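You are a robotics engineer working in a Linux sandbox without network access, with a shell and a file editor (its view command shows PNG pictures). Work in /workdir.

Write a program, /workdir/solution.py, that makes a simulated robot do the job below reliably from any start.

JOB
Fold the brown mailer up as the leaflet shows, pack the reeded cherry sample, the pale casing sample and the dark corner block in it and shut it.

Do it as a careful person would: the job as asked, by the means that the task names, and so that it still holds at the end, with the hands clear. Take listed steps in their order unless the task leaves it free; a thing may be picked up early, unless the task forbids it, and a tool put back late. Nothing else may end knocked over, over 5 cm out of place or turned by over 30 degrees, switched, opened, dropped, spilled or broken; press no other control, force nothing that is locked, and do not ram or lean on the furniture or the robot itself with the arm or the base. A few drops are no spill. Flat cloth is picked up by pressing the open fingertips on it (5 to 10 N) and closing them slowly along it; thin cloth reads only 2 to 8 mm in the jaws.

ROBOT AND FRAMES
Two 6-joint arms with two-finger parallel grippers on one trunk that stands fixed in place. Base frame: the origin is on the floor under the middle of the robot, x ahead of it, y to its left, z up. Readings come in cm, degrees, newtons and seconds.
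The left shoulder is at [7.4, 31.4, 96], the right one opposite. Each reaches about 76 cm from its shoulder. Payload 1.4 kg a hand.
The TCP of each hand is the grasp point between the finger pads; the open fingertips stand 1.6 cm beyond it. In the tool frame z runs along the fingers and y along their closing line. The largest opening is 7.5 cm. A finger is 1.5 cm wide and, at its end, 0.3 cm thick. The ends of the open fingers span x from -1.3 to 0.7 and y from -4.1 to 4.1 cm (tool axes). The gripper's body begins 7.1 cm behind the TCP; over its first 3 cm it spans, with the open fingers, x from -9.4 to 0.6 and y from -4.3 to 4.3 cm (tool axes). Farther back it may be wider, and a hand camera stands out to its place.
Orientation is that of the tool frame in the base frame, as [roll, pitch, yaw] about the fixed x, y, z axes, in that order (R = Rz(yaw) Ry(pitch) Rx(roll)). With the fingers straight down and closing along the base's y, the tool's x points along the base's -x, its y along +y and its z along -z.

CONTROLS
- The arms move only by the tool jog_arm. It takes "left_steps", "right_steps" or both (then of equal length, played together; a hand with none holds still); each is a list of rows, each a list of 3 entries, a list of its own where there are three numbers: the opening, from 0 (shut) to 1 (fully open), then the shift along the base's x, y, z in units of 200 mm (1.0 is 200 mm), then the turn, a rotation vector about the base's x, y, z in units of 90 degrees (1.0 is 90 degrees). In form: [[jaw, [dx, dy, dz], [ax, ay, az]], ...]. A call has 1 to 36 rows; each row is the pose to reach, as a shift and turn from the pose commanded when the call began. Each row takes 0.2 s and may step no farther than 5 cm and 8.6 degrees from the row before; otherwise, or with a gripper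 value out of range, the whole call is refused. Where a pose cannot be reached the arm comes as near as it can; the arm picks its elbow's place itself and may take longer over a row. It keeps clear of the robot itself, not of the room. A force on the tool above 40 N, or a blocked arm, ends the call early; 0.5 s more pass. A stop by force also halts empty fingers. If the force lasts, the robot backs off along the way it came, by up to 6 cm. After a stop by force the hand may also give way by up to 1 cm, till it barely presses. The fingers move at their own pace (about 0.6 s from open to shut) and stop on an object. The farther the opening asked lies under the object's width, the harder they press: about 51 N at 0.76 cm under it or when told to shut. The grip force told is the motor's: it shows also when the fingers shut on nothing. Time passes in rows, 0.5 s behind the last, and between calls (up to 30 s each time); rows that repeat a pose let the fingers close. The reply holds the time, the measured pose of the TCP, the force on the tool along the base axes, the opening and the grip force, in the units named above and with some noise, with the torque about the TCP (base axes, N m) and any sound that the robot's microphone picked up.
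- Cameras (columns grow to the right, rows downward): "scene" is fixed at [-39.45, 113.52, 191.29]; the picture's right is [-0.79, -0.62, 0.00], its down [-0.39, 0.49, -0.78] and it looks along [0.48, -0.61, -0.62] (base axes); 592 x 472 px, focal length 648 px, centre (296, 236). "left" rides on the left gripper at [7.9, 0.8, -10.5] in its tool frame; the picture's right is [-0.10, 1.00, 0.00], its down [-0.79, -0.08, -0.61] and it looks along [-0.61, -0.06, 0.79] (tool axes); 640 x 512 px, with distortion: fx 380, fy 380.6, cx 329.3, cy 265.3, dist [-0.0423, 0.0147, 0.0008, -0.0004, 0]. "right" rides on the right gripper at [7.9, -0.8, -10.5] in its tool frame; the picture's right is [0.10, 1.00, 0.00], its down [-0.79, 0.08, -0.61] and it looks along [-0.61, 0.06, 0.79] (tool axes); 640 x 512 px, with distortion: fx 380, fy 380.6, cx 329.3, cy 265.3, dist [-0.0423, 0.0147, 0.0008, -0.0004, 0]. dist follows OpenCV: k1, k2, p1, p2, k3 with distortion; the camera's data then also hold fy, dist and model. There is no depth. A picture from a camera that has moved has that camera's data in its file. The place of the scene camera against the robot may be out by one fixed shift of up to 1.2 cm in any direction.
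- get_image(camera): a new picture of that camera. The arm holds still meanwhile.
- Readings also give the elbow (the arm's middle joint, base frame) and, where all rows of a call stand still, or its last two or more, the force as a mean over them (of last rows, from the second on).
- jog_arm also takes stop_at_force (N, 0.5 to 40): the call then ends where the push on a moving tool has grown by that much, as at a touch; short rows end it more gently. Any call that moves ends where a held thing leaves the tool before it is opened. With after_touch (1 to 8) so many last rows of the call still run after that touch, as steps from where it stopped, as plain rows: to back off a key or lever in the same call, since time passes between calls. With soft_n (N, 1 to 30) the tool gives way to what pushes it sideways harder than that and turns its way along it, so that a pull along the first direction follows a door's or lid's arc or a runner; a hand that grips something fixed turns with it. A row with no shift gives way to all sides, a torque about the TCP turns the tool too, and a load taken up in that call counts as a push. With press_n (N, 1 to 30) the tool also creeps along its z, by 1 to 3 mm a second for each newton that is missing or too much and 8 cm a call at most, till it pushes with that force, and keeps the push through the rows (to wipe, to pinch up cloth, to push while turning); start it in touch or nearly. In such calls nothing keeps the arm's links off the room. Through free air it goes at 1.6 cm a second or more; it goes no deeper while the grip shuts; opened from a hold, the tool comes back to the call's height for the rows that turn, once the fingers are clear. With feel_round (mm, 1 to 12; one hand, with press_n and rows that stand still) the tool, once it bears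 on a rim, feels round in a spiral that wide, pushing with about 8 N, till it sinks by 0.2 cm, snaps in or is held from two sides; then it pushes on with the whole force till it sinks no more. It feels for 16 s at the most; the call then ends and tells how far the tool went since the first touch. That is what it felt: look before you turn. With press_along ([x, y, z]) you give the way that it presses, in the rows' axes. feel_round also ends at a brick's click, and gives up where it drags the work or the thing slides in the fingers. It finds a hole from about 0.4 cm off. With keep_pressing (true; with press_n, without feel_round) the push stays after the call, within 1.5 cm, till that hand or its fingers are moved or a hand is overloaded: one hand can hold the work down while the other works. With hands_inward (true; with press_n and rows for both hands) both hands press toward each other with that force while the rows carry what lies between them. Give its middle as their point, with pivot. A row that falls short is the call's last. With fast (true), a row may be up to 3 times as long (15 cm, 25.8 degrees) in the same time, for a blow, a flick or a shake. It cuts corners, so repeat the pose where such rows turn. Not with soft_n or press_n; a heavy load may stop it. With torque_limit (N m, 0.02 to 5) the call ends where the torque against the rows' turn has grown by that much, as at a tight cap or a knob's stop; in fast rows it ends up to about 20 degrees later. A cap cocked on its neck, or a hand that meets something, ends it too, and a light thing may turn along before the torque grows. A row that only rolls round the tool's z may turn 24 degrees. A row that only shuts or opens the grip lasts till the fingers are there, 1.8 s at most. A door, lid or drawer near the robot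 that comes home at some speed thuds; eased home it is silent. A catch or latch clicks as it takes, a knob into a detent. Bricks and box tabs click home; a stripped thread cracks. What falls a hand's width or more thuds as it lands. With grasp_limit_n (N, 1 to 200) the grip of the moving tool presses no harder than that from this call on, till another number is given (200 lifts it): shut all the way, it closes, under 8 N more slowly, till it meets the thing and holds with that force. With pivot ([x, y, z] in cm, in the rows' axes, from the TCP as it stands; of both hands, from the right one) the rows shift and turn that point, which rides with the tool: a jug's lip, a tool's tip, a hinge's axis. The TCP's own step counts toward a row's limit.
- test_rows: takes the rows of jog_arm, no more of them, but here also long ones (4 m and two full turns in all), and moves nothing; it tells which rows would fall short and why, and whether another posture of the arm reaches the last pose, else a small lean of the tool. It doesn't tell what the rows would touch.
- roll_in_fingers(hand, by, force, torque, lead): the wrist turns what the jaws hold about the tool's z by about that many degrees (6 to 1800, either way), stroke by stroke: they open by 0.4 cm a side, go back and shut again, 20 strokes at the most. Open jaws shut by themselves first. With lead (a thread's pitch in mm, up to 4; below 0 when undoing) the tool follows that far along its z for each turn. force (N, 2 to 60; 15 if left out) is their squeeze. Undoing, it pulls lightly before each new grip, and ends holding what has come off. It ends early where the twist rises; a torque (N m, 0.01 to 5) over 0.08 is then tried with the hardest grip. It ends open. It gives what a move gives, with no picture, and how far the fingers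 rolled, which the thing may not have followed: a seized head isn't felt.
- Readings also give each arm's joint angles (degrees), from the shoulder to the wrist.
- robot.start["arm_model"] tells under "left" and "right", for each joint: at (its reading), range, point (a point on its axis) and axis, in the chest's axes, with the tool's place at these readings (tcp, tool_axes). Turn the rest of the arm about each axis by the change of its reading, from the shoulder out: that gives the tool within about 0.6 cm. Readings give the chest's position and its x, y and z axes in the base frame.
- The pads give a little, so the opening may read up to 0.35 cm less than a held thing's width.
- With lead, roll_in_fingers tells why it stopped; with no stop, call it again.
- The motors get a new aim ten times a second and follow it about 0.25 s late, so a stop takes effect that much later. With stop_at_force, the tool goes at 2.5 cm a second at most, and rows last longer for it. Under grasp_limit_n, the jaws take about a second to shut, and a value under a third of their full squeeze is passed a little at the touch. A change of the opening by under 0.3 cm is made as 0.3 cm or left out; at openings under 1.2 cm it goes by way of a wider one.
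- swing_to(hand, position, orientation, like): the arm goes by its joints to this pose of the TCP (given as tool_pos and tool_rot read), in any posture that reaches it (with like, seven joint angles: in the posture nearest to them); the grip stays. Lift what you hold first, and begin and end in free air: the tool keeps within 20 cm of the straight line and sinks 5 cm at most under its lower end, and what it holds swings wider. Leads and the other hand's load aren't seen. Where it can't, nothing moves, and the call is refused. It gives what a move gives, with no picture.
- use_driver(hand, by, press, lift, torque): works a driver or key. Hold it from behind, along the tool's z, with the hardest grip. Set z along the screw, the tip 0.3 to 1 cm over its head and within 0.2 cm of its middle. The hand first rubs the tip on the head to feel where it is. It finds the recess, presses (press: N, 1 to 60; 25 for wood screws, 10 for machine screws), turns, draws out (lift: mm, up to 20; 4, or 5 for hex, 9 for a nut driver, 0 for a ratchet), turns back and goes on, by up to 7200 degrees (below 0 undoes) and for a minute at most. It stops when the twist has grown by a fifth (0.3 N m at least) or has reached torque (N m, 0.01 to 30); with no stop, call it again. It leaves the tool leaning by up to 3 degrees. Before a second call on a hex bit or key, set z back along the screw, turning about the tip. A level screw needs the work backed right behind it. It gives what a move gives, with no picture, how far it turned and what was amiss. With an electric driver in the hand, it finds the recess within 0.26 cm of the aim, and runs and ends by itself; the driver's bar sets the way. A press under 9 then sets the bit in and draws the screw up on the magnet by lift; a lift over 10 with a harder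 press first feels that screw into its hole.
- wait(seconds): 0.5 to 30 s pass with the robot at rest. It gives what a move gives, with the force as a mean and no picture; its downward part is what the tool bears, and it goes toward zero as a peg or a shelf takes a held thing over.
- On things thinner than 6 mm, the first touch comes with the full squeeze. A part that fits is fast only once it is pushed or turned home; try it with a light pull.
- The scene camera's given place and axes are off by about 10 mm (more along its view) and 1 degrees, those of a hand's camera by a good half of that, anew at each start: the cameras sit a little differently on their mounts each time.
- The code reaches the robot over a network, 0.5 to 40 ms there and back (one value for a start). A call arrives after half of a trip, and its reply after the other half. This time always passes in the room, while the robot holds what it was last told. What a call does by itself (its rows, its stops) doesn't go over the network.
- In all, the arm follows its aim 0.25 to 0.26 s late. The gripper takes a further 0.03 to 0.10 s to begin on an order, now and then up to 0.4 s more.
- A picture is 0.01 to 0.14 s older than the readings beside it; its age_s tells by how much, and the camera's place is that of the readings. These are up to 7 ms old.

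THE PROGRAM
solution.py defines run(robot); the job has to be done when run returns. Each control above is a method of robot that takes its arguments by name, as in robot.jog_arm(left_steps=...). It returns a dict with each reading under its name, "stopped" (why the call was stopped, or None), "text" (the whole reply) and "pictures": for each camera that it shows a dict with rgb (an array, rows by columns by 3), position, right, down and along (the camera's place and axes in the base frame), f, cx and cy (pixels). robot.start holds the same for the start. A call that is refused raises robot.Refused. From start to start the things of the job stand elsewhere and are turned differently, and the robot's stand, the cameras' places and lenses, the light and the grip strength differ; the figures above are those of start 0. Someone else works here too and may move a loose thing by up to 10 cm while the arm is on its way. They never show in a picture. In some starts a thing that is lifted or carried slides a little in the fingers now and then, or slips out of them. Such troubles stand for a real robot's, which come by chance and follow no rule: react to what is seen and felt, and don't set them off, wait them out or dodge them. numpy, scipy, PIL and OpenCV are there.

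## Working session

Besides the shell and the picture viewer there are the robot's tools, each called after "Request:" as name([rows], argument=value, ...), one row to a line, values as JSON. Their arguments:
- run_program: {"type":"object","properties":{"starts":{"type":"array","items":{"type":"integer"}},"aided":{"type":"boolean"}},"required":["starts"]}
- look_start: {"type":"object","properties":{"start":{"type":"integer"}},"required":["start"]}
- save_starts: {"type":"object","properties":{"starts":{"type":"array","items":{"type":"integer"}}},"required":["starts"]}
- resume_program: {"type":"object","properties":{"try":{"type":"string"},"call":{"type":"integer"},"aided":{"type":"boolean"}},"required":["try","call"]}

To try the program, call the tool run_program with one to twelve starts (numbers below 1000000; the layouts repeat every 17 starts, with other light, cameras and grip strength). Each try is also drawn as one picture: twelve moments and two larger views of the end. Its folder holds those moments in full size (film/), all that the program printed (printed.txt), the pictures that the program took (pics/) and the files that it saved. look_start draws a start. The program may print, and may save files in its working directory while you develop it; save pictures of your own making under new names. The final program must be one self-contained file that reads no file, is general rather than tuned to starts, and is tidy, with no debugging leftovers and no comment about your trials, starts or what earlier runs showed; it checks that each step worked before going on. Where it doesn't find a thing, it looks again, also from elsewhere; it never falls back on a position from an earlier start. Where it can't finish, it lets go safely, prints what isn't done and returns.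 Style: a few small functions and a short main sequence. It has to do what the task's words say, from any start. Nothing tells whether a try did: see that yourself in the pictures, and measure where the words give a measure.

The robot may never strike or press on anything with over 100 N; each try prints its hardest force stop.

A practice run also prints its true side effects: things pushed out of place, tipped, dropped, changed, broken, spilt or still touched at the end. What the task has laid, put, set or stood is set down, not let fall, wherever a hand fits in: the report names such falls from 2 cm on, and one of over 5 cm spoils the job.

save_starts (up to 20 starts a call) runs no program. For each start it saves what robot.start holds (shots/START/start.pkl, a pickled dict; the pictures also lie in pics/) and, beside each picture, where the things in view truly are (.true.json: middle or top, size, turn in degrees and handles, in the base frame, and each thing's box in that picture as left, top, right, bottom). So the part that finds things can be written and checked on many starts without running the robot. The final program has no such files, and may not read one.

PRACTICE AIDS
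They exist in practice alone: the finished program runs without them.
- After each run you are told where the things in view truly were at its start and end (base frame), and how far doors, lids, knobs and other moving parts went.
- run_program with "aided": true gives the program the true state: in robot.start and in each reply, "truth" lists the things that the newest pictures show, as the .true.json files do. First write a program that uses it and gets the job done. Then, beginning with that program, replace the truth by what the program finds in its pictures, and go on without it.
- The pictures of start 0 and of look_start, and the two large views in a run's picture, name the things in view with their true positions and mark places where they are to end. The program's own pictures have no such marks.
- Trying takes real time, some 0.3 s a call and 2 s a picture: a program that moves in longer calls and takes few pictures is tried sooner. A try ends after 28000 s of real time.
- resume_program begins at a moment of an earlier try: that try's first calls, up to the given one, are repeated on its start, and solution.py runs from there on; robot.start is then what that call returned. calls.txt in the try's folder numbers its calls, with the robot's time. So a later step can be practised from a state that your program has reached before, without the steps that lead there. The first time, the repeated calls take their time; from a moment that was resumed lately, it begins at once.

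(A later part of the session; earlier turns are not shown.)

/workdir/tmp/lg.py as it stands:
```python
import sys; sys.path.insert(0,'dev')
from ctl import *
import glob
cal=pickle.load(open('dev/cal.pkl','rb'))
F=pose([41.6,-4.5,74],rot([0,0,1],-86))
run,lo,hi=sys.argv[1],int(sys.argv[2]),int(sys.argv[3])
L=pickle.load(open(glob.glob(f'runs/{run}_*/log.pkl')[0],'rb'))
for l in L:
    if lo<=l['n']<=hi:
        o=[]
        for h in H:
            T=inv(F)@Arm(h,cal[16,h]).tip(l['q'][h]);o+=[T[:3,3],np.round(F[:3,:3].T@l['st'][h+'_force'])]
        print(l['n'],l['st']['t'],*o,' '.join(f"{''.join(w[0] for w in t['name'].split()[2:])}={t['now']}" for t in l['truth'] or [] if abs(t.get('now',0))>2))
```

```bash
cd /workdir && cat dev/tl.py | head -30; python dev/lg.py 119:61 475 560 | cut -c1-220
```

```text
"""tl.py RUN:START hand lo hi : per call tip in side frame, miss, force and true crease angles"""
from rl import *
R=Run(sys.argv[1]);h=sys.argv[2];start=pickle.load(open('/workdir/shots/16/start.pkl','rb'));a=Arm(h,start);S=Side(h,STATION)
keys=sys.argv[5].split(',') if len(sys.argv)>5 else None
for e in R.log:
    r=e['r']
    if int(sys.argv[3])<=e['n']<=int(sys.argv[4]) and h+'_tool_pos' in r:
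        G,pt,push,a.errors=e['goal'][h];a.read(r);T=a.tip(a.q);d=difference(G@pose(pt),T@pose(pt));t=R.truth(e['n']);b=t.get('brown mailer');F=S.frame[:3,:3]
        A={''.join(w[0] for w in k.split()):v['now'] for k,v in sorted(t.items()) if 'now' in v}
        print(e['n'],e['name'][:4] if e['name']!='jog_arm' else len(e['kw'].get(h+'_steps',[])),S.local(apply(T,pt)),'e',d[0]@F,'F',np.round(r[h+'_force']@F).astype(int),'o%.1f'%r[h+'_opening'],(f"{S.local(b['centre'])[:2]} {b['yaw']:.0f} t{b['tilt']}" if b else ''),' '.join(f'{k}={v:.0f}' for k,v in A.items() if (k in keys if keys else abs(v)>2)),(r.get('stopped') or '')[:30],r.get('heard') or '')
475 STEP fold_wings real 1521
477 l 63/35/62/62/62/34/63/62 42.7,0.3 -88.1 | 43.1,0.6,74.1 -89 t0 l=-1/- | 
484 r 57/26/57/57/57/37/58/59 42.8,0.1 -88.5 | 42.8,0.6,74.1 -88 t0 l=-2/- t=2/- | 
499 r 57/25/48/57/59/23/48/59 43.5,0.6 -87.9 | 43.4,1.0,74.1 -87 t0 l=-1/- t=57/56 | 
499 done crease_tuck True [0.0, 0.0]
502 l 70/20/30/70 43.1,0.7 -86.1 | 43.4,1.0,74.1 -87 t0 l=-0/- | 
540 r 45/67/26/18 45.1,1.4 -76.1 | 44.5,1.7,74.1 -74 t0 l=57/54 | 
542 l 84/84/85/14 43.5,1.7 -74.3 | 44.5,1.7,74.1 -74 t0 l=54/- | tf=50
548 r 78/78/74/18 43.6,1.3 -70.7 | 44.2,1.6,74.1 -72 t0 l=52/54 t=57/50 | 
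```

```bash
cd /workdir && python dev/tl.py 119:61 right 499 545 l,tf,llw,rlw,bw,fw | cut -c1-200; echo; python dev/tl.py 119:62 right 503 540 l,tf,llw,rlw,bw,fw | cut -c1-200; cat dev/entry.py; cat dev/lidstat.py
```

```text
500 0 [22.5 -6.6 17.8] e [-0.1 -0.  -0.2] F [0 0 1] o0.0 [-1.   0.4] -87 t0 llw=90 l=-0 rlw=91 tf=56  
501 0 [22.5 -6.6 17.8] e [-0.1 -0.  -0.2] F [-1  1  2] o0.0 [-1.   0.4] -87 t0 llw=90 rlw=91  
503 0 [22.5 -6.6 17.8] e [-0.1 -0.  -0.2] F [ 0 -1  1] o0.0 [-1.   0.4] -87 t0 bw=90 fw=90 llw=90 l=-0 tf=56  
504 0 [22.5 -6.6 17.8] e [-0.1 -0.  -0.2] F [0 0 2] o0.0 [-1.   0.3] -86 t0 bw=90 fw=90 llw=90 l=-0 tf=56  
505 0 [22.5 -6.6 17.8] e [-0.1 -0.  -0.2] F [-1  0  0] o0.0 [-1.   0.2] -86 t0 bw=90 fw=90 llw=90 l=-0 tf=56  
506 0 [22.5 -6.6 17.8] e [-0.1 -0.  -0.2] F [0 0 2] o0.0 [-1.   0.1] -86 t0 bw=90 fw=90 llw=90 l=-0 tf=56  
507 0 [22.5 -6.6 17.8] e [-0.1 -0.  -0.2] F [0 0 1] o0.0 [-1.   0.1] -86 t0 bw=90 fw=90 llw=90 l=-0 tf=56  
508 0 [22.5 -6.6 17.8] e [-0.1 -0.  -0.2] F [0 0 1] o0.0 [-1.   0.1] -86 t0 bw=90 fw=90 llw=90 l=-0 tf=56  
509 15 [10.2  1.8 23.8] e [ 0.  -0.1 -0.2] F [ 1 -2 -1] o6.0 [-1.   0.1] -86 t0 bw=90 fw=90 llw=90 l=-0 rlw=91 tf=56  
510 7 [-0.8  3.4 19.9] e [ 0.1  0.  -0.5] F [-3  9  2] o6.0 [-1.   0.1] -86 t0 bw=90 fw=90 llw=90 l=-0 rlw=91 tf=56  
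511 2 [-0.9  3.2 20.3] e [ 0.  -0.2 -0.1] F [-1  1  0] o6.0 [-1.   0.1] -86 t0 bw=90 fw=90 llw=90 l=-0 rlw=91 tf=56  
512 9 [-1.1  2.  17.5] e [-0.3  0.1  1.4] F [ 2 -8  3] o6.0 [-1.   0.1] -86 t0 bw=91 fw=90 llw=90 l=11 rlw=91 tf=77  
513 2 [-1.   1.9 17.2] e [-0.2  0.   1.1] F [ 1 -1  7] o6.0 [-1.   0.1] -86 t0 bw=91 fw=90 llw=90 l=12 rlw=91 tf=82  
514 2 [-1.2  1.2 16.7] e [-0.4 -0.7  0.6] F [ 4 -8  7] o6.0 [-1.   0.1] -86 t0 bw=91 fw=90 llw=90 l=14 rlw=91 tf=91  
515 2 [-1.   1.5 16.6] e [-0.2 -0.4  0.5] F [ 3 -7  6] o6.0 [-1.   0.1] -86 t0 bw=91 fw=90 llw=90 l=14 rlw=91 tf=95  
516 2 [-1.1  1.4 16.7] e [-0.3 -0.5  0.6] F [-1  4  8] o6.0 [-1.   0.1] -86 t0 bw=91 fw=90 llw=90 l=14 rlw=91 tf=96  
517 3 [-1.1  1.7 16.6] e [-0.3 -0.2  0.7] F [-1  3  9] o3.7 [-1.   0.1] -86 t0 bw=91 fw=90 llw=90 l=13 rlw=91 tf=101  
518 5 [-0.8 -0.9 15. ] e [-0.2 -0.8  0.2] F [0 0 8] o3.7 [-1.   0.1] -86 t0 bw=91 fw=90 llw=90 l=30 rlw=91 tf=104  
519 2 [-0.7 -0.9 14.7] e [-0.  -0.8 -0.1] F [-1  2  8] o3.7 [-1.   0.5] -85 t0 bw=91 fw=90 llw=90 l=32 rlw=91 tf=103  
520 2 [-0.7 -0.9 14.5] e [-0.  -0.8 -0.3] F [ 3 -9  8] o3.7 [-1.   0.5] -85 t0 bw=91 fw=90 llw=90 l=33 rlw=91 tf=106  
521 5 [-0.3 -2.9 11.7] e [ 0.3 -1.  -1.5] F [-2  1  4] o3.7 [-1.  1.] -83 t0 bw=91 fw=90 llw=90 l=52 rlw=91 tf=101  
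522 2 [-0.3 -2.7 12. ] e [ 0.3 -0.9 -1.2] F [ 2 -5  1] o3.7 [-1.  1.] -83 t0 bw=91 fw=90 llw=90 l=50 rlw=91 tf=100  
523 2 [-0.3 -2.2 12.7] e [ 0.3 -0.3 -0.5] F [ 0 -3  2] o3.7 [-1.   1.1] -82 t0 bw=91 fw=90 llw=90 l=46 rlw=91 tf=99  
524 5 [-0.  -2.9 11.1] e [ 0.5  0.3 -0.3] F [0 0 3] o3.7 [-1.   1.4] -81 t0 bw=91 fw=90 llw=90 l=56 rlw=91 tf=98  
525 2 [-0.  -2.9 11.1] e [ 0.4  0.3 -0.3] F [ 1 -4  2] o3.7 [-1.   1.4] -81 t0 bw=91 fw=90 llw=90 l=56 rlw=91 tf=98  
526 2 [-0.1 -2.9 11.1] e [ 0.4  0.2 -0.3] F [ 2 -4  2] o3.7 [-1.   1.4] -81 t0 bw=91 fw=90 llw=90 l=56 rlw=91 tf=98  
527 5 [ 0.1 -3.8  8.7] e [ 0.5  0.2 -0.5] F [ 0 -2  5] o3.7 [-1.1  1.5] -80 t0 bw=91 fw=90 llw=90 l=69 rlw=91 tf=92  
528 2 [ 0.  -3.9  8.9] e [ 0.5  0.2 -0.4] F [ 2 -3  0] o3.7 [-1.1  1.6] -80 t0 bw=91 fw=90 llw=90 l=69 rlw=91 tf=92  
529 2 [-0.1 -3.8  9.1] e [ 0.3  0.2 -0.2] F [ 2 -2 -1] o3.7 [-1.   1.7] -79 t0 bw=91 fw=90 llw=90 l=61 rlw=91 tf=94  
530 6 [-0.7 -3.5  7.4] e [-0.3  0.9  1.2] F [ 1 -3  5] o4.1 [-1.4  2.3] -77 t0 bw=91 fw=91 llw=90 l=66 rlw=90 tf=96  
531 2 [-0.6 -3.7  6.9] e [-0.2  0.7  0.7] F [ 0 -2  3] o4.0 [-1.4  2.3] -77 t0 bw=91 fw=91 llw=90 l=70 rlw=90 tf=94  
532 2 [-0.5 -3.9  6.7] e [-0.1  0.5  0.5] F [ 0 -2 -1] o4.0 [-1.4  2.2] -77 t0 bw=91 fw=91 llw=90 l=72 rlw=90 tf=91  
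533 14 [-0.  -2.7  8. ] e [ 0.5 -0.3 -0.7] F [-1  4  0] o6.0 [-1.1  1.6] -75 t0 bw=91 fw=91 llw=90 l=82 tf=61  
534 6 [ 0.3 -3.2  6.8] e [ 0.8 -0.4  0.1] F [ 6 -3 19] o6.0 [-1.   1.5] -75 t0 bw=91 fw=91 llw=90 l=87 tf=38  
535 2 [-0.4 -2.8  6.7] e [ 0.1 -0.1  0.1] F [ 6 -7 18] o6.0 [-1.7  1.8] -74 t0 bw=91 fw=91 llw=90 l=87 tf=36  
536 wait [-0.4 -2.8  6.7] e [ 0.1 -0.1  0.1] F [ 7 -5 18] o6.0 [-1.7  1.8] -74 t0 bw=91 fw=91 llw=90 l=87 tf=35  
537 7 [-0.6 -1.7 13.8] e [-0.  -0.1 -0. ] F [-2  2 -2] o6.0 [-1.7  1.6] -74 t0 bw=91 fw=91 llw=90 l=54 rlw=90 tf=50  
538 0 [-0.6 -1.7 13.8] e [-0.1 -0.1 -0. ] F [-1  0 -1] o6.0 [-1.7  1.5] -74 t0 fw=91 llw=90 l=54 rlw=90 tf=50  
539 15 [22.1 -5.6 17.7] e [-0.1 -0.3 -0.3] F [-1 -6 -2] o0.0 [-1.7  1.5] -74 t0 bw=91 llw=90 l=54 rlw=90  
541 0 [22.2 -5.6 17.7] e [-0.  -0.3 -0.3] F [-2 -4 -1] o0.0 [-1.7  1.5] -74 t0 llw=90 rlw=90 tf=50  
543 0 [22.2 -5.6 17.7] e [-0.  -0.2 -0.3] F [-1 -3 -1] o0.0 [-1.7  1.5] -74 t0 bw=91 fw=91 llw=90 l=54 tf=50  
544 0 [22.2 -5.6 17.7] e [-0.  -0.2 -0.3] F [-1 -3 -1] o0.0 [-1.7  1.3] -73 t0 bw=91 fw=91 llw=90 l=54 tf=50  
545 0 [22.2 -5.6 17.7] e [-0.  -0.2 -0.3] F [-1 -3 -2] o0.0 [-1.6  1.2] -72 t0 bw=91 fw=91 llw=90 l=54 tf=50  

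503 8 [22.9 -6.3 18. ] e [0.1 0.  0. ] F [-1 -1  2] o0.0 [-0.1  0. ] -87 t0 bw=90 fw=90 llw=85 l=-1 tf=58  
505 0 [22.9 -6.4 18. ] e [ 0.1  0.  -0. ] F [0 1 1] o0.0 [-0.1  0. ] -87 t0 llw=85 l=-1 rlw=89 tf=58  
506 0 [22.9 -6.4 18. ] e [ 0.1  0.  -0. ] F [ 0 -1  2] o0.0 [-0.1  0. ] -87 t0 llw=85 rlw=89  
508 0 [22.9 -6.4 17.9] e [ 0.1 -0.  -0.1] F [0 0 0] o0.0 [-0.1  0. ] -87 t0 bw=90 fw=90 llw=85 l=-1 tf=58  
509 0 [22.9 -6.4 17.9] e [ 0.1 -0.  -0.1] F [0 0 2] o0.0 [-0.1 -0.2] -86 t0 bw=90 fw=90 llw=85 l=-1 tf=58  
510 0 [22.9 -6.4 17.9] e [ 0.1 -0.  -0.1] F [0 0 1] o0.0 [-0.1 -0.2] -86 t0 bw=90 fw=90 llw=85 l=-1 tf=58  
511 15 [10.9  1.7 23.8] e [ 0.3 -0.2 -0.2] F [ 1 -2 -1] o6.0 [-0.1 -0.2] -86 t0 bw=90 fw=90 llw=85 l=-1 rlw=89 tf=58  
512 7 [-0.4  3.3 20.2] e [ 0.1 -0.  -0.2] F [-2  7  2] o6.0 [-0.1 -0.2] -86 t0 bw=90 fw=90 llw=85 l=-1 rlw=89 tf=58  
513 9 [-0.6  1.7 16.9] e [-0.1 -0.2  0.8] F [ 2 -9  2] o6.0 [-0.1 -0.2] -86 t0 bw=91 fw=90 llw=85 l=8 rlw=89 tf=96  
514 2 [-0.6  1.6 16.5] e [-0.2 -0.3  0.4] F [ 1 -3  5] o6.0 [-0.1 -0.2] -86 t0 bw=91 fw=90 llw=85 l=9 rlw=89 tf=103  
515 2 [-0.5  1.7 16.5] e [-0.  -0.2  0.4] F [0 1 5] o6.0 [-0.1 -0.2] -86 t0 bw=91 fw=90 llw=85 l=9 rlw=89 tf=103  
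516 2 [-0.6  1.6 16.3] e [-0.2 -0.3  0.2] F [ 3 -6  5] o6.0 [-0.1 -0.2] -86 t0 bw=91 fw=90 llw=85 l=9 rlw=89 tf=106  
517 2 [-0.5  1.7 16.3] e [-0.1 -0.2  0.2] F [0 0 5] o6.0 [-0.1 -0.2] -86 t0 bw=91 fw=90 llw=85 l=9 rlw=89 tf=108  
518 3 [-0.7  2.  15.9] e [-0.2  0.1  0. ] F [-2  7  7] o3.6 [-0.1 -0.2] -86 t0 bw=91 fw=90 llw=85 l=8 rlw=89 tf=119  
519 5 [-0.5  0.3 14.5] e [-0.2  0.4 -0.3] F [0 2 4] o3.6 [-0.1 -0.2] -86 t0 bw=91 fw=90 llw=85 l=12 rlw=89 tf=123  
520 2 [-0.4  0.4 14.5] e [-0.1  0.5 -0.3] F [ 0 -3  2] o3.6 [-0.1 -0.2] -86 t0 bw=91 fw=90 llw=85 l=12 rlw=89 tf=123  
521 2 [-0.4  0.2 14.6] e [-0.1  0.3 -0.2] F [ 0 -1  1] o3.6 [-0.  -0.3] -86 t0 bw=91 llw=85 l=12 rlw=89 tf=123  
522 5 [-0.2 -1.3 13.2] e [-0.1  0.6 -0. ] F [-3  6  3] o3.6 [-0.  -0.3] -86 t0 bw=91 llw=85 l=24 rlw=89 tf=124  
523 2 [-0.3 -1.4 13.2] e [-0.1  0.5 -0. ] F [-2  2  2] o3.6 [-0.  -0.3] -86 t0 bw=91 llw=85 l=24 rlw=89 tf=124  
524 2 [-0.1 -1.3 13.2] e [ 0.1  0.5 -0. ] F [-2  1  1] o3.6 [-0.  -0.3] -86 t0 bw=91 llw=85 l=24 rlw=89 tf=123  
525 5 [ 0.1 -2.7 11.6] e [0.2 0.5 0.2] F [-1  3  3] o3.6 [ 0.2 -0.4] -86 t0 bw=91 fw=90 llw=87 l=36 rlw=89 tf=123  
526 2 [ 0.  -2.9 11.4] e [ 0.1  0.2 -0. ] F [0 1 5] o3.6 [ 0.2 -0.4] -86 t0 bw=91 fw=90 llw=87 l=38 rlw=89 tf=123  
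527 5 [ 0.3 -4.   9.1] e [ 0.3  0.  -0.1] F [0 1 6] o3.6 [ 0.2 -0.4] -86 t0 bw=91 fw=90 llw=88 l=53 rlw=89 tf=121  
528 6 [ 0.4 -4.3  6.4] e [0.4 0.1 0.1] F [ 1 -1  7] o3.9 [0.1 0.4] -84 t0 bw=91 fw=90 llw=89 l=74 rlw=89 tf=111  
529 2 [ 0.5 -4.2  6.4] e [0.5 0.2 0.1] F [ 2 -6  6] o3.9 [0.1 0.4] -84 t0 bw=91 fw=90 llw=89 l=74 rlw=89 tf=111  
530 2 [ 0.3 -4.4  6.4] e [0.3 0.  0.1] F [ 4 -4  7] o3.9 [0.1 0.4] -84 t0 bw=91 fw=90 llw=89 l=74 rlw=89 tf=111  
531 14 [ 0.4 -2.5  8.3] e [ 0.6 -0.  -0.4] F [-2  5  0] o6.0 [0.1 0.1] -83 t0 bw=91 fw=90 llw=89 l=79 rlw=89 tf=99  
532 6 [ 0.8 -3.4  6.2] e [ 1.  -0.7 -0.5] F [ 5 -5 18] o6.0 [ 0.3 -0.3] -82 t0 bw=91 fw=89 llw=89 l=92 rlw=89 tf=88  
533 2 [ 0.4 -3.1  6.2] e [ 0.5 -0.3 -0.4] F [ 5 -5 15] o6.0 [-0.1  0. ] -82 t0 bw=91 fw=89 llw=89 l=92 rlw=89 tf=88  
534 2 [ 0.4 -3.   6.3] e [ 0.5 -0.3 -0.4] F [ 3 -1 12] o6.0 [-0.1  0. ] -82 t0 bw=91 fw=89 llw=89 l=92 rlw=89 tf=88  
535 wait [ 0.4 -3.   6.3] e [ 0.5 -0.3 -0.4] F [2 0 9] o6.0 [-0.1  0.1] -82 t0 bw=91 fw=89 llw=89 l=92 rlw=89 tf=88  
536 7 [-0.2 -1.5 13.8] e [ 0.   0.1 -0.1] F [-1  0 -2] o6.0 [-0.1  0.1] -82 t0 bw=91 fw=89 llw=89 l=92 tf=88  
537 0 [-0.2 -1.4 13.9] e [-0.   0.1  0. ] F [ 0 -1 -2] o6.0 [-0.1  0.1] -82 t0 fw=89 llw=89 l=92 rlw=89 tf=88  
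538 15 [22.6 -5.2 17.8] e [-0.  -0.  -0.2] F [-2 -3  0] o0.0 [-0.1  0.1] -82 t0 llw=89 rlw=89  
540 12 [ 38.  -14.9  22.7] e [ 0.   0.1 -0.3] F [1 2 1] o0.0 [-0.1  0.1] -82 t0 llw=89 rlw=89  
from rl import *
import re
for key in sys.argv[1:]:
    R=Run(key);txt=open(R.d+'/log.txt').read();n0=int(re.search(r'#(\d+) t\d+ done crease_tuck True',txt).group(1));out=[]
    for e in R.log:
        t=R.truth(e['n'])
        if e['n']>n0 and 'lid' in t and 'tuck flap' in t and t['tuck flap']['now']>80: out.append('%.0f/%.0f'%(t['lid']['now'],t['tuck flap']['now']))
        if 'lid' in t and t['lid']['now']>76: break
    print(key,' '.join(out))
from rl import *
for key in sys.argv[1:]:
    R=Run(key);m={};last={}
    for e in R.log:
        for k,v in R.truth(e['n']).items():
            if 'now' in v: m[k]=max(m.get(k,0),v['now']);last[k]=v['now']
    txt=open(R.d+'/log.txt').read()
    print(key,'lifts failed',txt.count('lift_edge False'),'tuck max %.0f'%m['tuck flap'],'wing max %.0f %.0f'%(m['left lid wing'],m['right lid wing']),'lid',last['lid'])
```

View /workdir/runs/119_start61/film.png

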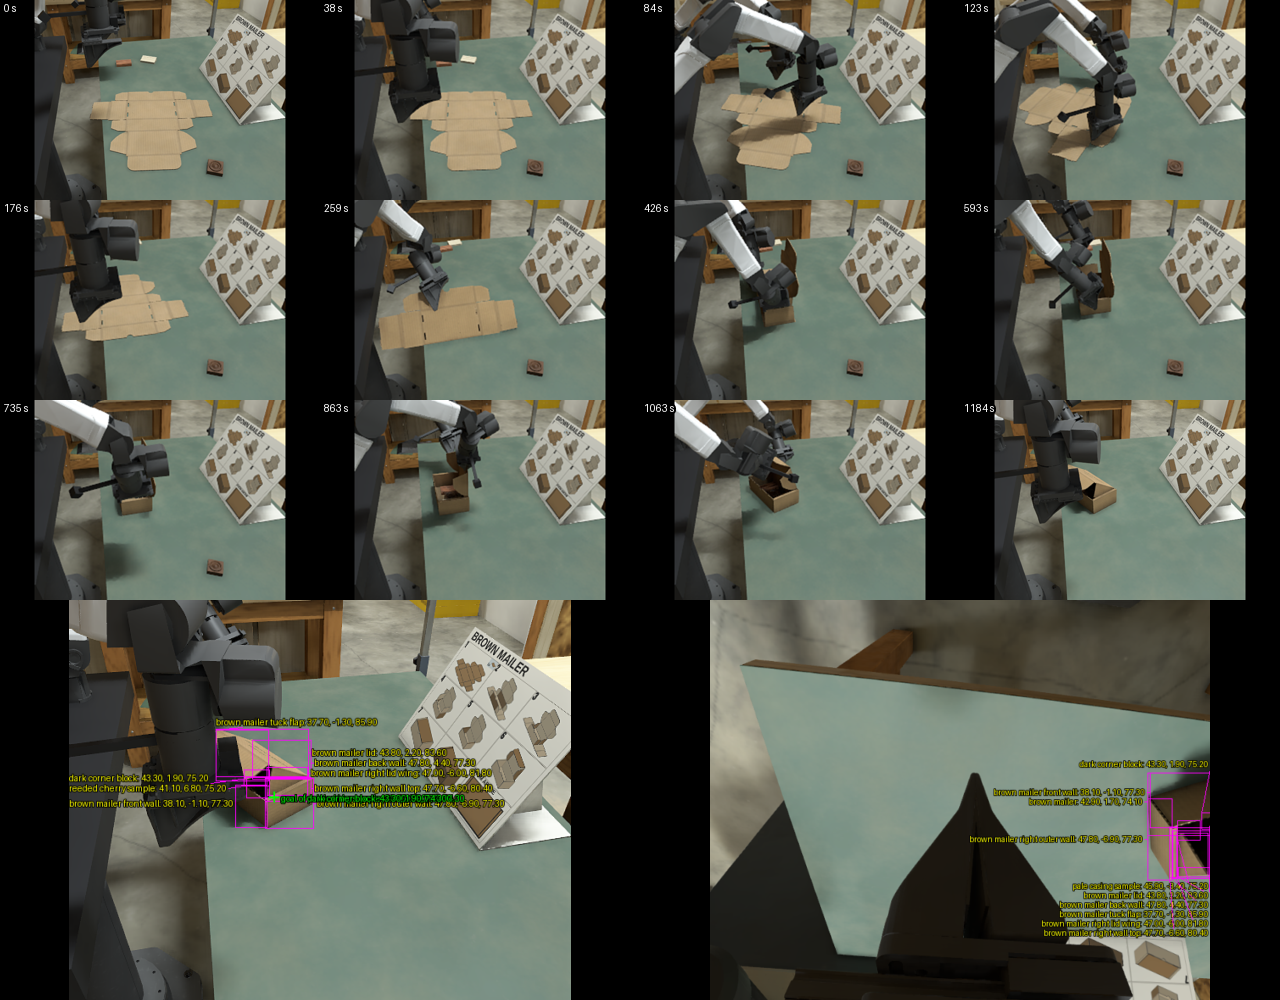

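```bash
cd /workdir && python dev/entry.py $(for s in 51 52 53 54 55 56 57 58 59 60 61 62; do echo 119:$s; done) $(for s in 35 37 38 42 43 46 47 48 49 50; do echo 113:$s; done) $(for s in 27 28 32 34 36 39; do echo 112:$s; done) | cut -c1-200
```

```text
119:51 10/86 11/91 12/96 12/99 13/100 12/110 31/110 31/110 30/109 45/109 45/108 43/108 54/107 61/106 61/106 60/105 73/106 73/106 73/106 81/98
119:52 10/90 10/98 10/99 10/103 11/107 8/116 13/120 21/125 22/125 22/125 35/125 50/125 74/109 76/108 76/108 79/99
119:53 5/107 5/110 5/112 5/112 3/113 2/120 12/121 12/121 12/120 24/121 26/121 26/121 40/121 41/120 60/118 61/118 60/118 71/113 71/113 71/113 80/98
119:54 8/96 8/102 8/104 8/106 7/110 6/119 11/122 12/121 12/121 22/123 22/123 22/122 35/122 37/121 56/119 57/118 57/118 73/114 73/114 80/98
119:55 10/91 11/96 11/102 12/108 11/108 10/121 13/124 13/124 13/123 24/124 24/124 24/123 37/123 37/122 52/123 71/112 78/100
119:56 8/97 8/102 9/108 9/109 6/116 11/117 11/117 12/117 24/120 25/119 38/119 39/118 56/115 77/103
119:57 9/90 6/102 7/110 7/110 6/120 13/121 13/121 13/121 23/121 23/121 23/121 36/121 39/119 54/118 71/107 79/99
119:58 8/95 9/102 9/107 10/110 7/116 12/121 12/121 12/120 24/121 24/121 38/121 55/121 71/112 71/112 71/112 79/99
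119:59 10/88 8/100 10/112 10/111 10/112 8/117 12/124 12/124 12/124 23/124 23/124 23/123 36/124 37/123 54/121 77/106
119:60 6/102 6/106 6/110 6/111 5/118 12/120 13/119 13/120 25/121 26/120 26/120 43/117 64/110 64/110 64/110 72/111 72/110 72/110 80/98
119:61 12/82 14/91 14/95 14/96 13/101 30/104 32/103 33/106 52/101 50/100 46/99 56/98 56/98 56/98 69/92 69/92 61/94 66/96 70/94 72/91
119:62 8/96 9/103 9/103 9/106 9/108 8/119 12/123 12/123 12/123 24/124 24/124 24/123 36/123 38/123 53/121 74/111 74/111 74/111 79/99
113:35 10/84 13/90 13/95 13/98 13/102 11/117 11/125 11/125 11/125 19/128 20/126 20/126 33/126 33/126 33/126 52/125 53/124 53/124 72/113 77/100
113:37 10/88 10/96 11/100 12/111 10/110 9/119 13/122 13/121 13/121 23/122 24/121 35/122 36/121 38/119 39/118 57/115 58/114 58/114 71/110 71/111 71/111 81/97
113:38 8/94 9/101 10/106 10/106 10/108 9/119 12/121 13/121 24/123 24/123 24/122 27/127 28/128 36/125 54/122 54/122 55/122 74/110 81/98
113:42 10/88 8/105 9/115 7/111 7/117 13/120 20/126 21/125 22/124 37/122 38/121 50/121 60/116 61/114 60/114 77/107
113:43 10/86 11/93 12/103 12/103 12/109 8/122 12/129 12/129 11/128 19/130 20/130 20/130 33/130 33/130 34/130 51/130 72/121 76/100
113:46 10/92 10/93 10/101 11/104 11/105 9/115 12/116 13/116 13/116 24/119 25/118 25/118 38/118 61/112 61/112 60/112 60/112 75/102 78/102
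113:47 8/95 9/101 10/107 10/110 7/122 14/122 14/122 24/122 24/122 25/121 38/121 40/120 55/118 72/110 72/110 80/99
113:48 10/96 9/99 9/99 10/106 8/109 7/118 11/122 12/122 12/121 23/122 24/121 24/120 37/120 39/119 60/114 60/113 60/113 72/113 72/113 72/113 81/97
113:49 9/97 9/103 9/107 10/110 9/118 15/119 24/123 25/122 26/121 39/121 42/119 63/112 63/112 62/112 71/105 71/105 70/106 80/99
113:50 9/95 8/100 8/109 8/110 7/110 7/118 11/119 11/119 11/119 19/123 22/122 22/120 38/118 60/115 60/115 60/115 74/106 77/104
112:27 9/87 12/93 12/94 14/106 12/106 8/113 16/114 20/117 17/128 23/134 23/134 22/133 32/134 32/134 31/134 47/134 47/134 63/131 65/129 67/128 70/104 92/88
112:28 8/98 6/111 6/113 5/113 2/110 4/119 13/122 13/122 13/122 25/122 26/122 26/121 40/120 42/119 63/114 63/114 62/114 62/114 76/102
112:32 8/91 9/94 10/100 13/110 12/110 10/121 12/126 12/126 12/125 23/126 24/125 36/125 38/124 51/125 71/114 80/98
112:34 8/95 9/103 10/106 10/111 10/111 8/119 13/120 13/120 13/120 25/121 25/121 25/120 38/120 40/119 56/118 77/104
112:36 8/97 9/104 9/105 10/109 9/109 8/121 12/122 13/122 23/123 23/123 23/123 36/122 36/122 37/122 59/115 59/115 59/115 70/108 70/108 70/108 80/98
112:39 8/94 9/106 9/106 8/106 8/107 7/119 12/119 20/123 21/122 21/122 36/120 39/118 58/114 58/114 58/114 76/103
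```

```bash
cd /workdir && python dev/lg.py 119:61 540 640 | cut -c1-200; python dev/tl.py 119:61 right 546 636 l,tf,bw | cut -c1-150 | awk '$2!="0"'; cat dev/rl.py
```

```text
540 r 45/67/26/18 45.1,1.4 -76.1 | 44.5,1.7,74.1 -74 t0 l=57/54 | 
542 l 84/84/85/14 43.5,1.7 -74.3 | 44.5,1.7,74.1 -74 t0 l=54/- | tf=50
548 r 78/78/74/18 43.6,1.3 -70.7 | 44.2,1.6,74.1 -72 t0 l=52/54 t=57/50 | 
567 r 20/21/50/58/22/22/52/57 44.5,1.7 -67.4 | 44.4,2.1,74.1 -66 t0 l=16/17 t=46/45 | 
569 r 57/32/49/55/57/32/49/56 44.,2.1 -65.5 | 44.4,2.1,74.1 -66 t0 l=16/17 t=45/45 | 
584 r 53/32/54/60/52/31/60/60 44.3,1.6 -66.5 | 44.4,2.1,74.1 -66 t0 l=9/11 t=54/52 | 
584 done crease_tuck True [0.0, 0.0]
587 l 53/16/53/55/55/16/52/51 43.8,1.7 -64.8 | 44.4,2.1,74.1 -66 t0 l=9/- | 
618 r 48/71/24/18 43.,1.3 -61.5 | 43.3,1.9,74.1 -62 t0 l=51/- | 
620 l 76/79/79/16 42.,1.8 -62.9 | 43.3,1.9,74.1 -62 t0 l=54/- | 
625 r 72/71/68/17 42.6,1.5 -59.5 | 43.0,1.7,74.1 -60 t0 l=53/54 t=55/53 | 
625   trouble in move the right hand does not reach [ 55. -14.  25.]
627 let_go right
629 r 66/67/66/17 42.7,1.5 -58.7 | 42.9,1.7,74.1 -60 t0 l=52/54 t=55/53 | 
629   trouble in move the right hand does not reach [ 56. -14.  25.]
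631 let_go right
633 r 65/66/66/24 42.6,1.5 -59.8 | 42.9,1.7,74.1 -60 t0 l=53/54 t=55/53 | 
633   trouble in move the right hand does not reach [ 55. -14.  25.]
635 let_go right
635   trouble in crease_tuck the tuck flap does not stay folded
636   trouble in shut_lid the tuck flap does not stay folded
636 Traceback (most recent call last):
  drv.py", line 65, in drive
  main.py", line 1620, in close_box
  drv.py", line 42, in g
  main.py", line 707, in repeated
  main.py", line 1613, in shut_lid
  drv.py", line 42, in g
  main.py", line 713, in repeated
main.Trouble: the tuck flap does not stay folded
547 2 [21.9 -0.3 17.8] e [ 0.  -0.2 -0.2] F [-1 -6 -1] o0.0 [-1.6  1.2] -72 t0 bw=91 l=54 tf=50  
549 21 [10.1 -6.1 14.5] e [ 0.   0.  -0.2] F [ 0 -2  2] o5.2 [-1.6  1.2] -72 t0 bw=91 l=54 tf=50  
550 3 [ 4.1 -3.9 12. ] e [ 0.1 -0.2 -0.3] F [ 3 -1  2] o5.2 [-1.6  1.2] -72 t0 bw=91 l=54 tf=50  
551 2 [ 3.9 -3.6 12.5] e [-0.1  0.1  0.3] F [0 0 0] o5.2 [-1.6  1.2] -72 t0 bw=91 l=54 tf=50  
552 2 [ 3.9 -3.7 12.2] e [-0.   0.1 -0.1] F [0 0 3] o5.2 [-1.6  1.2] -72 t0 bw=91 l=54 tf=50  
553 6 [ 2.6 -0.5 17.5] e [-0.2 -0.1 -0.1] F [ 0 -3 -3] o0.2 [-2.7  1.4] -68 t0 bw=90 l=34 tf=26  
554 8 [ 0.6  4.6 19. ] e [-0.4 -0.2  0. ] F [ 1 -6  3] o0.2 [-2.6  1.4] -67 t9 bw=90 l=18 tf=51  
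555 2 [ 0.7  4.7 19.1] e [-0.3 -0.2  0.1] F [0 0 0] o0.2 [-2.6  1.4] -67 t9 bw=90 l=18 tf=51  
556 2 [ 0.7  4.6 19.1] e [-0.2 -0.2  0.1] F [-1  1  2] o0.2 [-2.6  1.4] -67 t9 bw=90 l=18 tf=51  
557 4 [ 0.1  6.2 18.2] e [-0.3 -0.3  0.3] F [ 0 -2  6] o0.2 [-2.6  1.4] -66 t10 bw=90 l=8 tf=80  
558 2 [ 0.1  6.2 18.1] e [-0.3 -0.3  0.3] F [ 0 -2  4] o0.2 [-2.6  1.4] -66 t10 bw=90 l=8 tf=81  
559 2 [ 0.   6.4 18.1] e [-0.3 -0.1  0.3] F [ 1 -3  5] o0.2 [-2.6  1.4] -66 t10 bw=90 l=7 tf=82  
560 3 [-0.3  7.2 17.4] e [-0.4 -0.3  0.4] F [ 1 -4  5] o0.2 [-2.5  1.3] -66 t10 bw=90 l=1 tf=98  
561 2 [-0.3  7.1 17.3] e [-0.3 -0.3  0.4] F [-1  0  2] o0.2 [-2.5  1.3] -66 t10 bw=90 l=2 tf=98  
562 2 [-0.3  7.2 17.4] e [-0.3 -0.3  0.4] F [0 0 2] o0.2 [-2.5  1.3] -66 t10 bw=90 l=2 tf=98  
563 wait [-0.3  7.2 17.4] e [-0.3 -0.3  0.5] F [ 0 -1  0] o0.2 [-2.5  1.3] -66 t10 bw=90 l=2 tf=98  
564 15 [ 6.8  2.7 21.4] e [-0.2  0.   0.2] F [-2  4  0] o3.0 [-2.1  1.4] -66 t0 bw=90 l=17 tf=45  
565 13 [17.3  4.9 24.8] e [-0.  -0.1 -0.2] F [-1 -5 -3] o6.1 [-2.1  1.4] -66 t0 bw=90 l=17 tf=45  
566 8 [22.2  1.4 17.9] e [-0.1 -0.  -0.1] F [-1 -2  1] o0.0 [-2.1  1.4] -66 t0 bw=90 l=17 tf=45  
568 1 [22.   3.6 17.9] e [ 0.2 -0.1 -0.1] F [-1 -8 -2] o0.0 [-2.1  1.4] -66 t0 bw=90 l=17 tf=45  
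570 20 [ 7.4  0.7 20.9] e [-0.  0. -0.] F [ 0  4 -1] o5.2 [-2.1  1.4] -66 t0 bw=90 l=17 tf=45  
571 3 [ 1.2  2.3 18.2] e [ 0.1 -0.2 -0.3] F [ 3 -3  2] o5.2 [-2.1  1.4] -66 t0 bw=90 l=17 tf=45  
572 2 [ 1.1  2.5 18.1] e [ 0.  -0.1 -0.3] F [ 2 -2  0] o5.2 [-2.1  1.4] -66 t0 bw=90 l=17 tf=45  
573 2 [ 1.   2.6 18.6] e [-0.1  0.   0.1] F [ 1  1 -2] o5.2 [-2.1  1.4] -66 t0 bw=90 l=17 tf=45  
574 6 [ 1.   2.7 18.7] e [-0.1  0.1  0.1] F [ 0 -3  0] o0.2 [-2.   1.5] -66 t0 bw=90 l=17 tf=44  
575 4 [-0.3  5.5 19. ] e [-0.  0. -0.] F [ 3 -6  2] o0.2 [-2.2  1.5] -66 t3 bw=90 l=6 tf=56  
576 4 [-0.9  7.2 18. ] e [0.  0.2 0.2] F [1 0 4] o0.2 [-2.2  1.5] -66 t7 bw=90 l=0 tf=85  
577 3 [-1.6  7.9 17.3] e [-0.2 -0.   0.4] F [ 4 -3  4] o0.2 [-2.2  1.4] -66 t8 bw=90 l=-4 tf=102  
578 2 [-1.4  8.  17.2] e [-0.1  0.   0.3] F [ 1 -1  4] o0.2 [-2.2  1.4] -66 t8 bw=90 l=-4 tf=102  
579 2 [-1.4  8.1 17.3] e [0.  0.1 0.4] F [ 1 -1  2] o0.2 [-2.2  1.4] -66 t8 bw=90 l=-4 tf=102  
580 wait [-1.4  8.  17.3] e [-0.   0.   0.4] F [0 0 0] o0.2 [-2.2  1.4] -66 t8 bw=90 l=-4 tf=102  
581 15 [ 5.8  3.8 21.2] e [-0.2  0.   0. ] F [-1  4 -2] o3.0 [-2.1  1.4] -66 t0 bw=90 l=11 tf=52  
582 13 [15.9  7.1 24.9] e [-0.1  0.  -0. ] F [-1  5  2] o6.1 [-2.1  1.4] -66 t0 bw=90 l=11 tf=52  
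583 8 [21.3  4.  17.9] e [-0.  -0.  -0.1] F [0 1 2] o0.0 [-2.1  1.4] -66 t0 bw=90 l=11 tf=52  
591 15 [ 7.8  6.3 23.8] e [-0.1 -0.  -0.2] F [ 2 -8 -4] o6.0 [-1.9  1. ] -65 t0 bw=90 l=11 tf=52  
592 6 [-2.1  1.7 19.2] e [ 0.1 -0.1 -0.6] F [-3  8  2] o6.0 [-1.9  1. ] -65 t0 bw=90 l=12 tf=54  
593 2 [-2.2  1.7 19.9] e [-0.1 -0.1  0. ] F [-1  4  1] o6.0 [-1.9  1. ] -65 t0 bw=90 l=12 tf=54  
594 9 [-1.3  0.2 16. ] e [ 0.6 -0.9  0.7] F [  5 -10   2] o6.0 [-1.9  1. ] -65 t0 bw=90 l=29 tf=76  
595 2 [-2.   0.9 15.6] e [-0.2 -0.2  0.2] F [0 3 7] o6.0 [-2.   1.2] -64 t0 bw=90 l=37 tf=58  
596 2 [-2.   2.1 14.9] e [-0.2  1.  -0.5] F [ 2 -5 -1] o6.0 [-2.   1.2] -64 t0 bw=90 l=34 tf=58  
597 2 [-1.9  1.8 14.4] e [-0.   0.7 -0.9] F [-4  8  2] o6.0 [-2.   1.2] -64 t0 bw=90 l=37 tf=58  
598 2 [-1.7  1.6 14.9] e [ 0.1  0.5 -0.4] F [ 1 -3  0] o6.0 [-1.9  0.9] -64 t0 bw=90 l=34 tf=58  
599 3 [-2.   1.6 14.9] e [-0.1  0.5 -0.3] F [1 0 0] o3.6 [-1.8  0.6] -63 t0 bw=90 l=31 tf=58  
600 5 [-1.  -0.1 13.6] e [ 0.   0.4 -0.2] F [1 3 0] o3.6 [-1.6  0.4] -63 t0 bw=91 l=43 tf=58  
601 2 [-1.  -0.3 13.6] e [ 0.1  0.2 -0.2] F [-1  3 -1] o3.6 [-1.6  0.3] -63 t0 bw=91 l=43 tf=58  
602 5 [-0.5 -1.4 12.3] e [-0.   0.4  0.3] F [-2  4  1] o3.6 [-1.6  0.3] -63 t0 bw=91 l=54 tf=58  
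603 2 [-0.4 -1.6 12. ] e [0.  0.3 0. ] F [-1  5  1] o3.6 [-1.6  0.3] -63 t0 bw=91 l=56 tf=58  
604 5 [-0.  -2.5 10.2] e [0.  0.3 0.3] F [-1  4  2] o3.6 [-1.6  0.3] -63 t0 bw=91 l=68 tf=58  
605 2 [ 0.  -2.5 10. ] e [0.  0.2 0.1] F [1 0 3] o3.6 [-1.6  0.3] -63 t0 bw=91 l=70 tf=58  
606 5 [ 0.3 -3.1  7.8] e [0.1 0.2 0.1] F [0 2 2] o3.6 [-1.6  0.3] -63 t0 bw=91 l=84 tf=58  
607 3 [-0.2 -2.7  7.4] e [-0.4  0.6  1.1] F [0 0 6] o3.9 [-2.   0.6] -64 t0 bw=91 l=86 tf=50  
608 2 [-0.2 -2.5  7.3] e [-0.5  0.8  1.1] F [ 1 -1  7] o3.9 [-2.1  0.7] -64 t0 bw=91 l=86 tf=50  
609 2 [-0.3 -2.6  7.3] e [-0.5  0.7  1. ] F [ 2 -1  7] o3.9 [-2.1  0.7] -64 t0 bw=91 l=86 tf=50  
610 14 [-0.5 -1.9  8. ] e [ 0.1 -0.4 -0.8] F [-2  6  0] o6.0 [-1.9  0.4] -62 t0 bw=91 l=81 tf=51  
611 6 [-0.  -2.3  6.7] e [ 0.5 -0.5  0. ] F [ 3 -4 15] o6.0 [-1.8  0.2] -62 t0 bw=91 l=87 tf=42  
612 2 [-0.1 -2.3  6.7] e [ 0.4 -0.5  0. ] F [ 6 -5 16] o6.0 [-1.8  0.2] -62 t0 bw=91 l=87 tf=40  
613 2 [-0.1 -2.2  6.7] e [ 0.3 -0.4  0. ] F [ 6 -7 17] o6.0 [-1.8  0.2] -62 t0 bw=91 l=87 tf=39  
614 wait [-0.2 -2.2  6.7] e [ 0.3 -0.4  0. ] F [ 7 -6 16] o6.0 [-1.8  0.2] -62 t0 bw=91 l=87 tf=38  
615 7 [-1.  -0.8 13.7] e [-0.  -0.  -0.2] F [ 0 -1 -2] o6.0 [-1.9  0.3] -62 t0 bw=91 l=54 tf=53  
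617 15 [21.5  3.9 17.8] e [-0.2 -0.1 -0.2] F [-1 -7 -2] o0.0 [-1.9  0.3] -62 t0   
624 1 [21.5  3.1 17.6] e [ 0.  -0.  -0.4] F [ 1  5 -1] o0.0 [-1.7  0. ] -60 t0 bw=91 l=54 tf=53  
627 14 [ 37.9 -15.   23. ] e [-0.1  0.  -0. ] F [2 4 2] o0.0 [-1.7 -0.1] -60 t0 bw=91 l=54 tf=53  
628 9 [21.4  4.8 17.9] e [-0.  -0.2 -0.1] F [  0 -10  -2] o0.0 [-1.7 -0.1] -60 t0 bw=91 l=54 tf=53  
631 15 [ 37.9 -15.   23.1] e [-0.1  0.   0.1] F [0 2 2] o0.0 [-1.7 -0.1] -60 t0 bw=91 l=54 tf=53  
632 9 [21.4  5.2 17.8] e [ 0.  -0.2 -0.2] F [ 0 -9 -2] o0.0 [-1.7 -0.1] -60 t0 bw=91 l=54 tf=53  
635 15 [ 37.8 -15.   23. ] e [-0.2 -0.   0. ] F [0 2 0] o0.0 [-1.7 -0.1] -60 t0 bw=91 l=54 tf=53  
"""offline access to a run made with drv.py"""
import sys,glob,pickle,json,os;sys.path.insert(0,'/workdir/dev')
from main import *
np.set_printoptions(precision=1,suppress=True,linewidth=250)
def folder(r):
    r=str(r).split(':');return sorted(glob.glob('/workdir/runs/%03d_%s'%(int(r[0]),'start'+r[1] if len(r)>1 else '*')))[0]
class Run:
    def __init__(s,r):
        s.d=folder(r);s.log,s.fits=pickle.load(open(s.d+'/log.pkl','rb'));s.by={e['n']:e for e in s.log}
        ns=[e['n'] for e in s.log if e['name']=='get_image'];fs=sorted(glob.glob(s.d+'/pics/*.png'),key=lambda f:int(os.path.basename(f).split('_')[0]))
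        s.files=dict(zip(ns,fs[len(fs)-len(ns):]))
    def picture(s,n):
        e=s.by[n];d=dict(e['data'],rgb=cv2.imread(s.files[n])[...,::-1]) ;return Picture(d,e['T'])
    def truth(s,n): return {t['name'].replace('brown mailer ',''):t for t in s.by[n]['r'].get('truth',[])}
def tile(ims,cols,sc):
    T=[]
    for name,im in ims:
        k=min(640/im.shape[1],512/im.shape[0],1);im=cv2.resize(im,None,fx=k,fy=k,interpolation=cv2.INTER_AREA) if k<1 else im
        c=np.zeros((512,640,3),np.uint8);c[:im.shape[0],:im.shape[1]]=im;c=cv2.resize(c,None,fx=sc,fy=sc,interpolation=cv2.INTER_AREA if sc<1 else cv2.INTER_CUBIC)
        cv2.putText(c,str(name),(4,16),0,.55,(0,255,255),2);T.append(c)
    while len(T)%cols: T.append(T[0]*0)
    cv2.imwrite('/workdir/tmp/m.png',np.vstack([np.hstack(T[i:i+cols]) for i in range(0,len(T),cols)]))
def overlay(p,im,m,col=(255,0,255)):
    im=im.copy()
    for x,y in p.pixels(p.silhouette(m)[1]): cv2.circle(im,(int(round(x)),int(round(y))),1,col,-1)
    return im
if __name__=='__main__':  # rl.py COLS SCALE RUN:START items [RUN:START items]...   item: n, lo-hi, fN; suffix o = overlay of last fit
    ims=[]
    for a in sys.argv[3:]:
        if ':' in a: R=Run(a);continue
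        if a[0]=='f': ims+=[(a,cv2.imread(f)) for f in glob.glob(R.d+'/film/%02d_*.png'%int(a[1:]))];continue
        o=a.endswith('o');lo,hi=(list(map(int,a.rstrip('o').split('-')))*2)[:2]
        for n,f in R.files.items():
            if lo<=n<=hi:
                im=cv2.imread(f);F=[x for x in R.fits if x[0]==n]
                if o and F: p=R.picture(n);p.T=F[-1][1];im=overlay(p,im,max(F,key=lambda x:x[4][1])[4][0])
                ims.append((f'{os.path.basename(R.d)[-7:]} {n}',im))
    tile(ims,int(sys.argv[1]),float(sys.argv[2]));print(len(ims))
```

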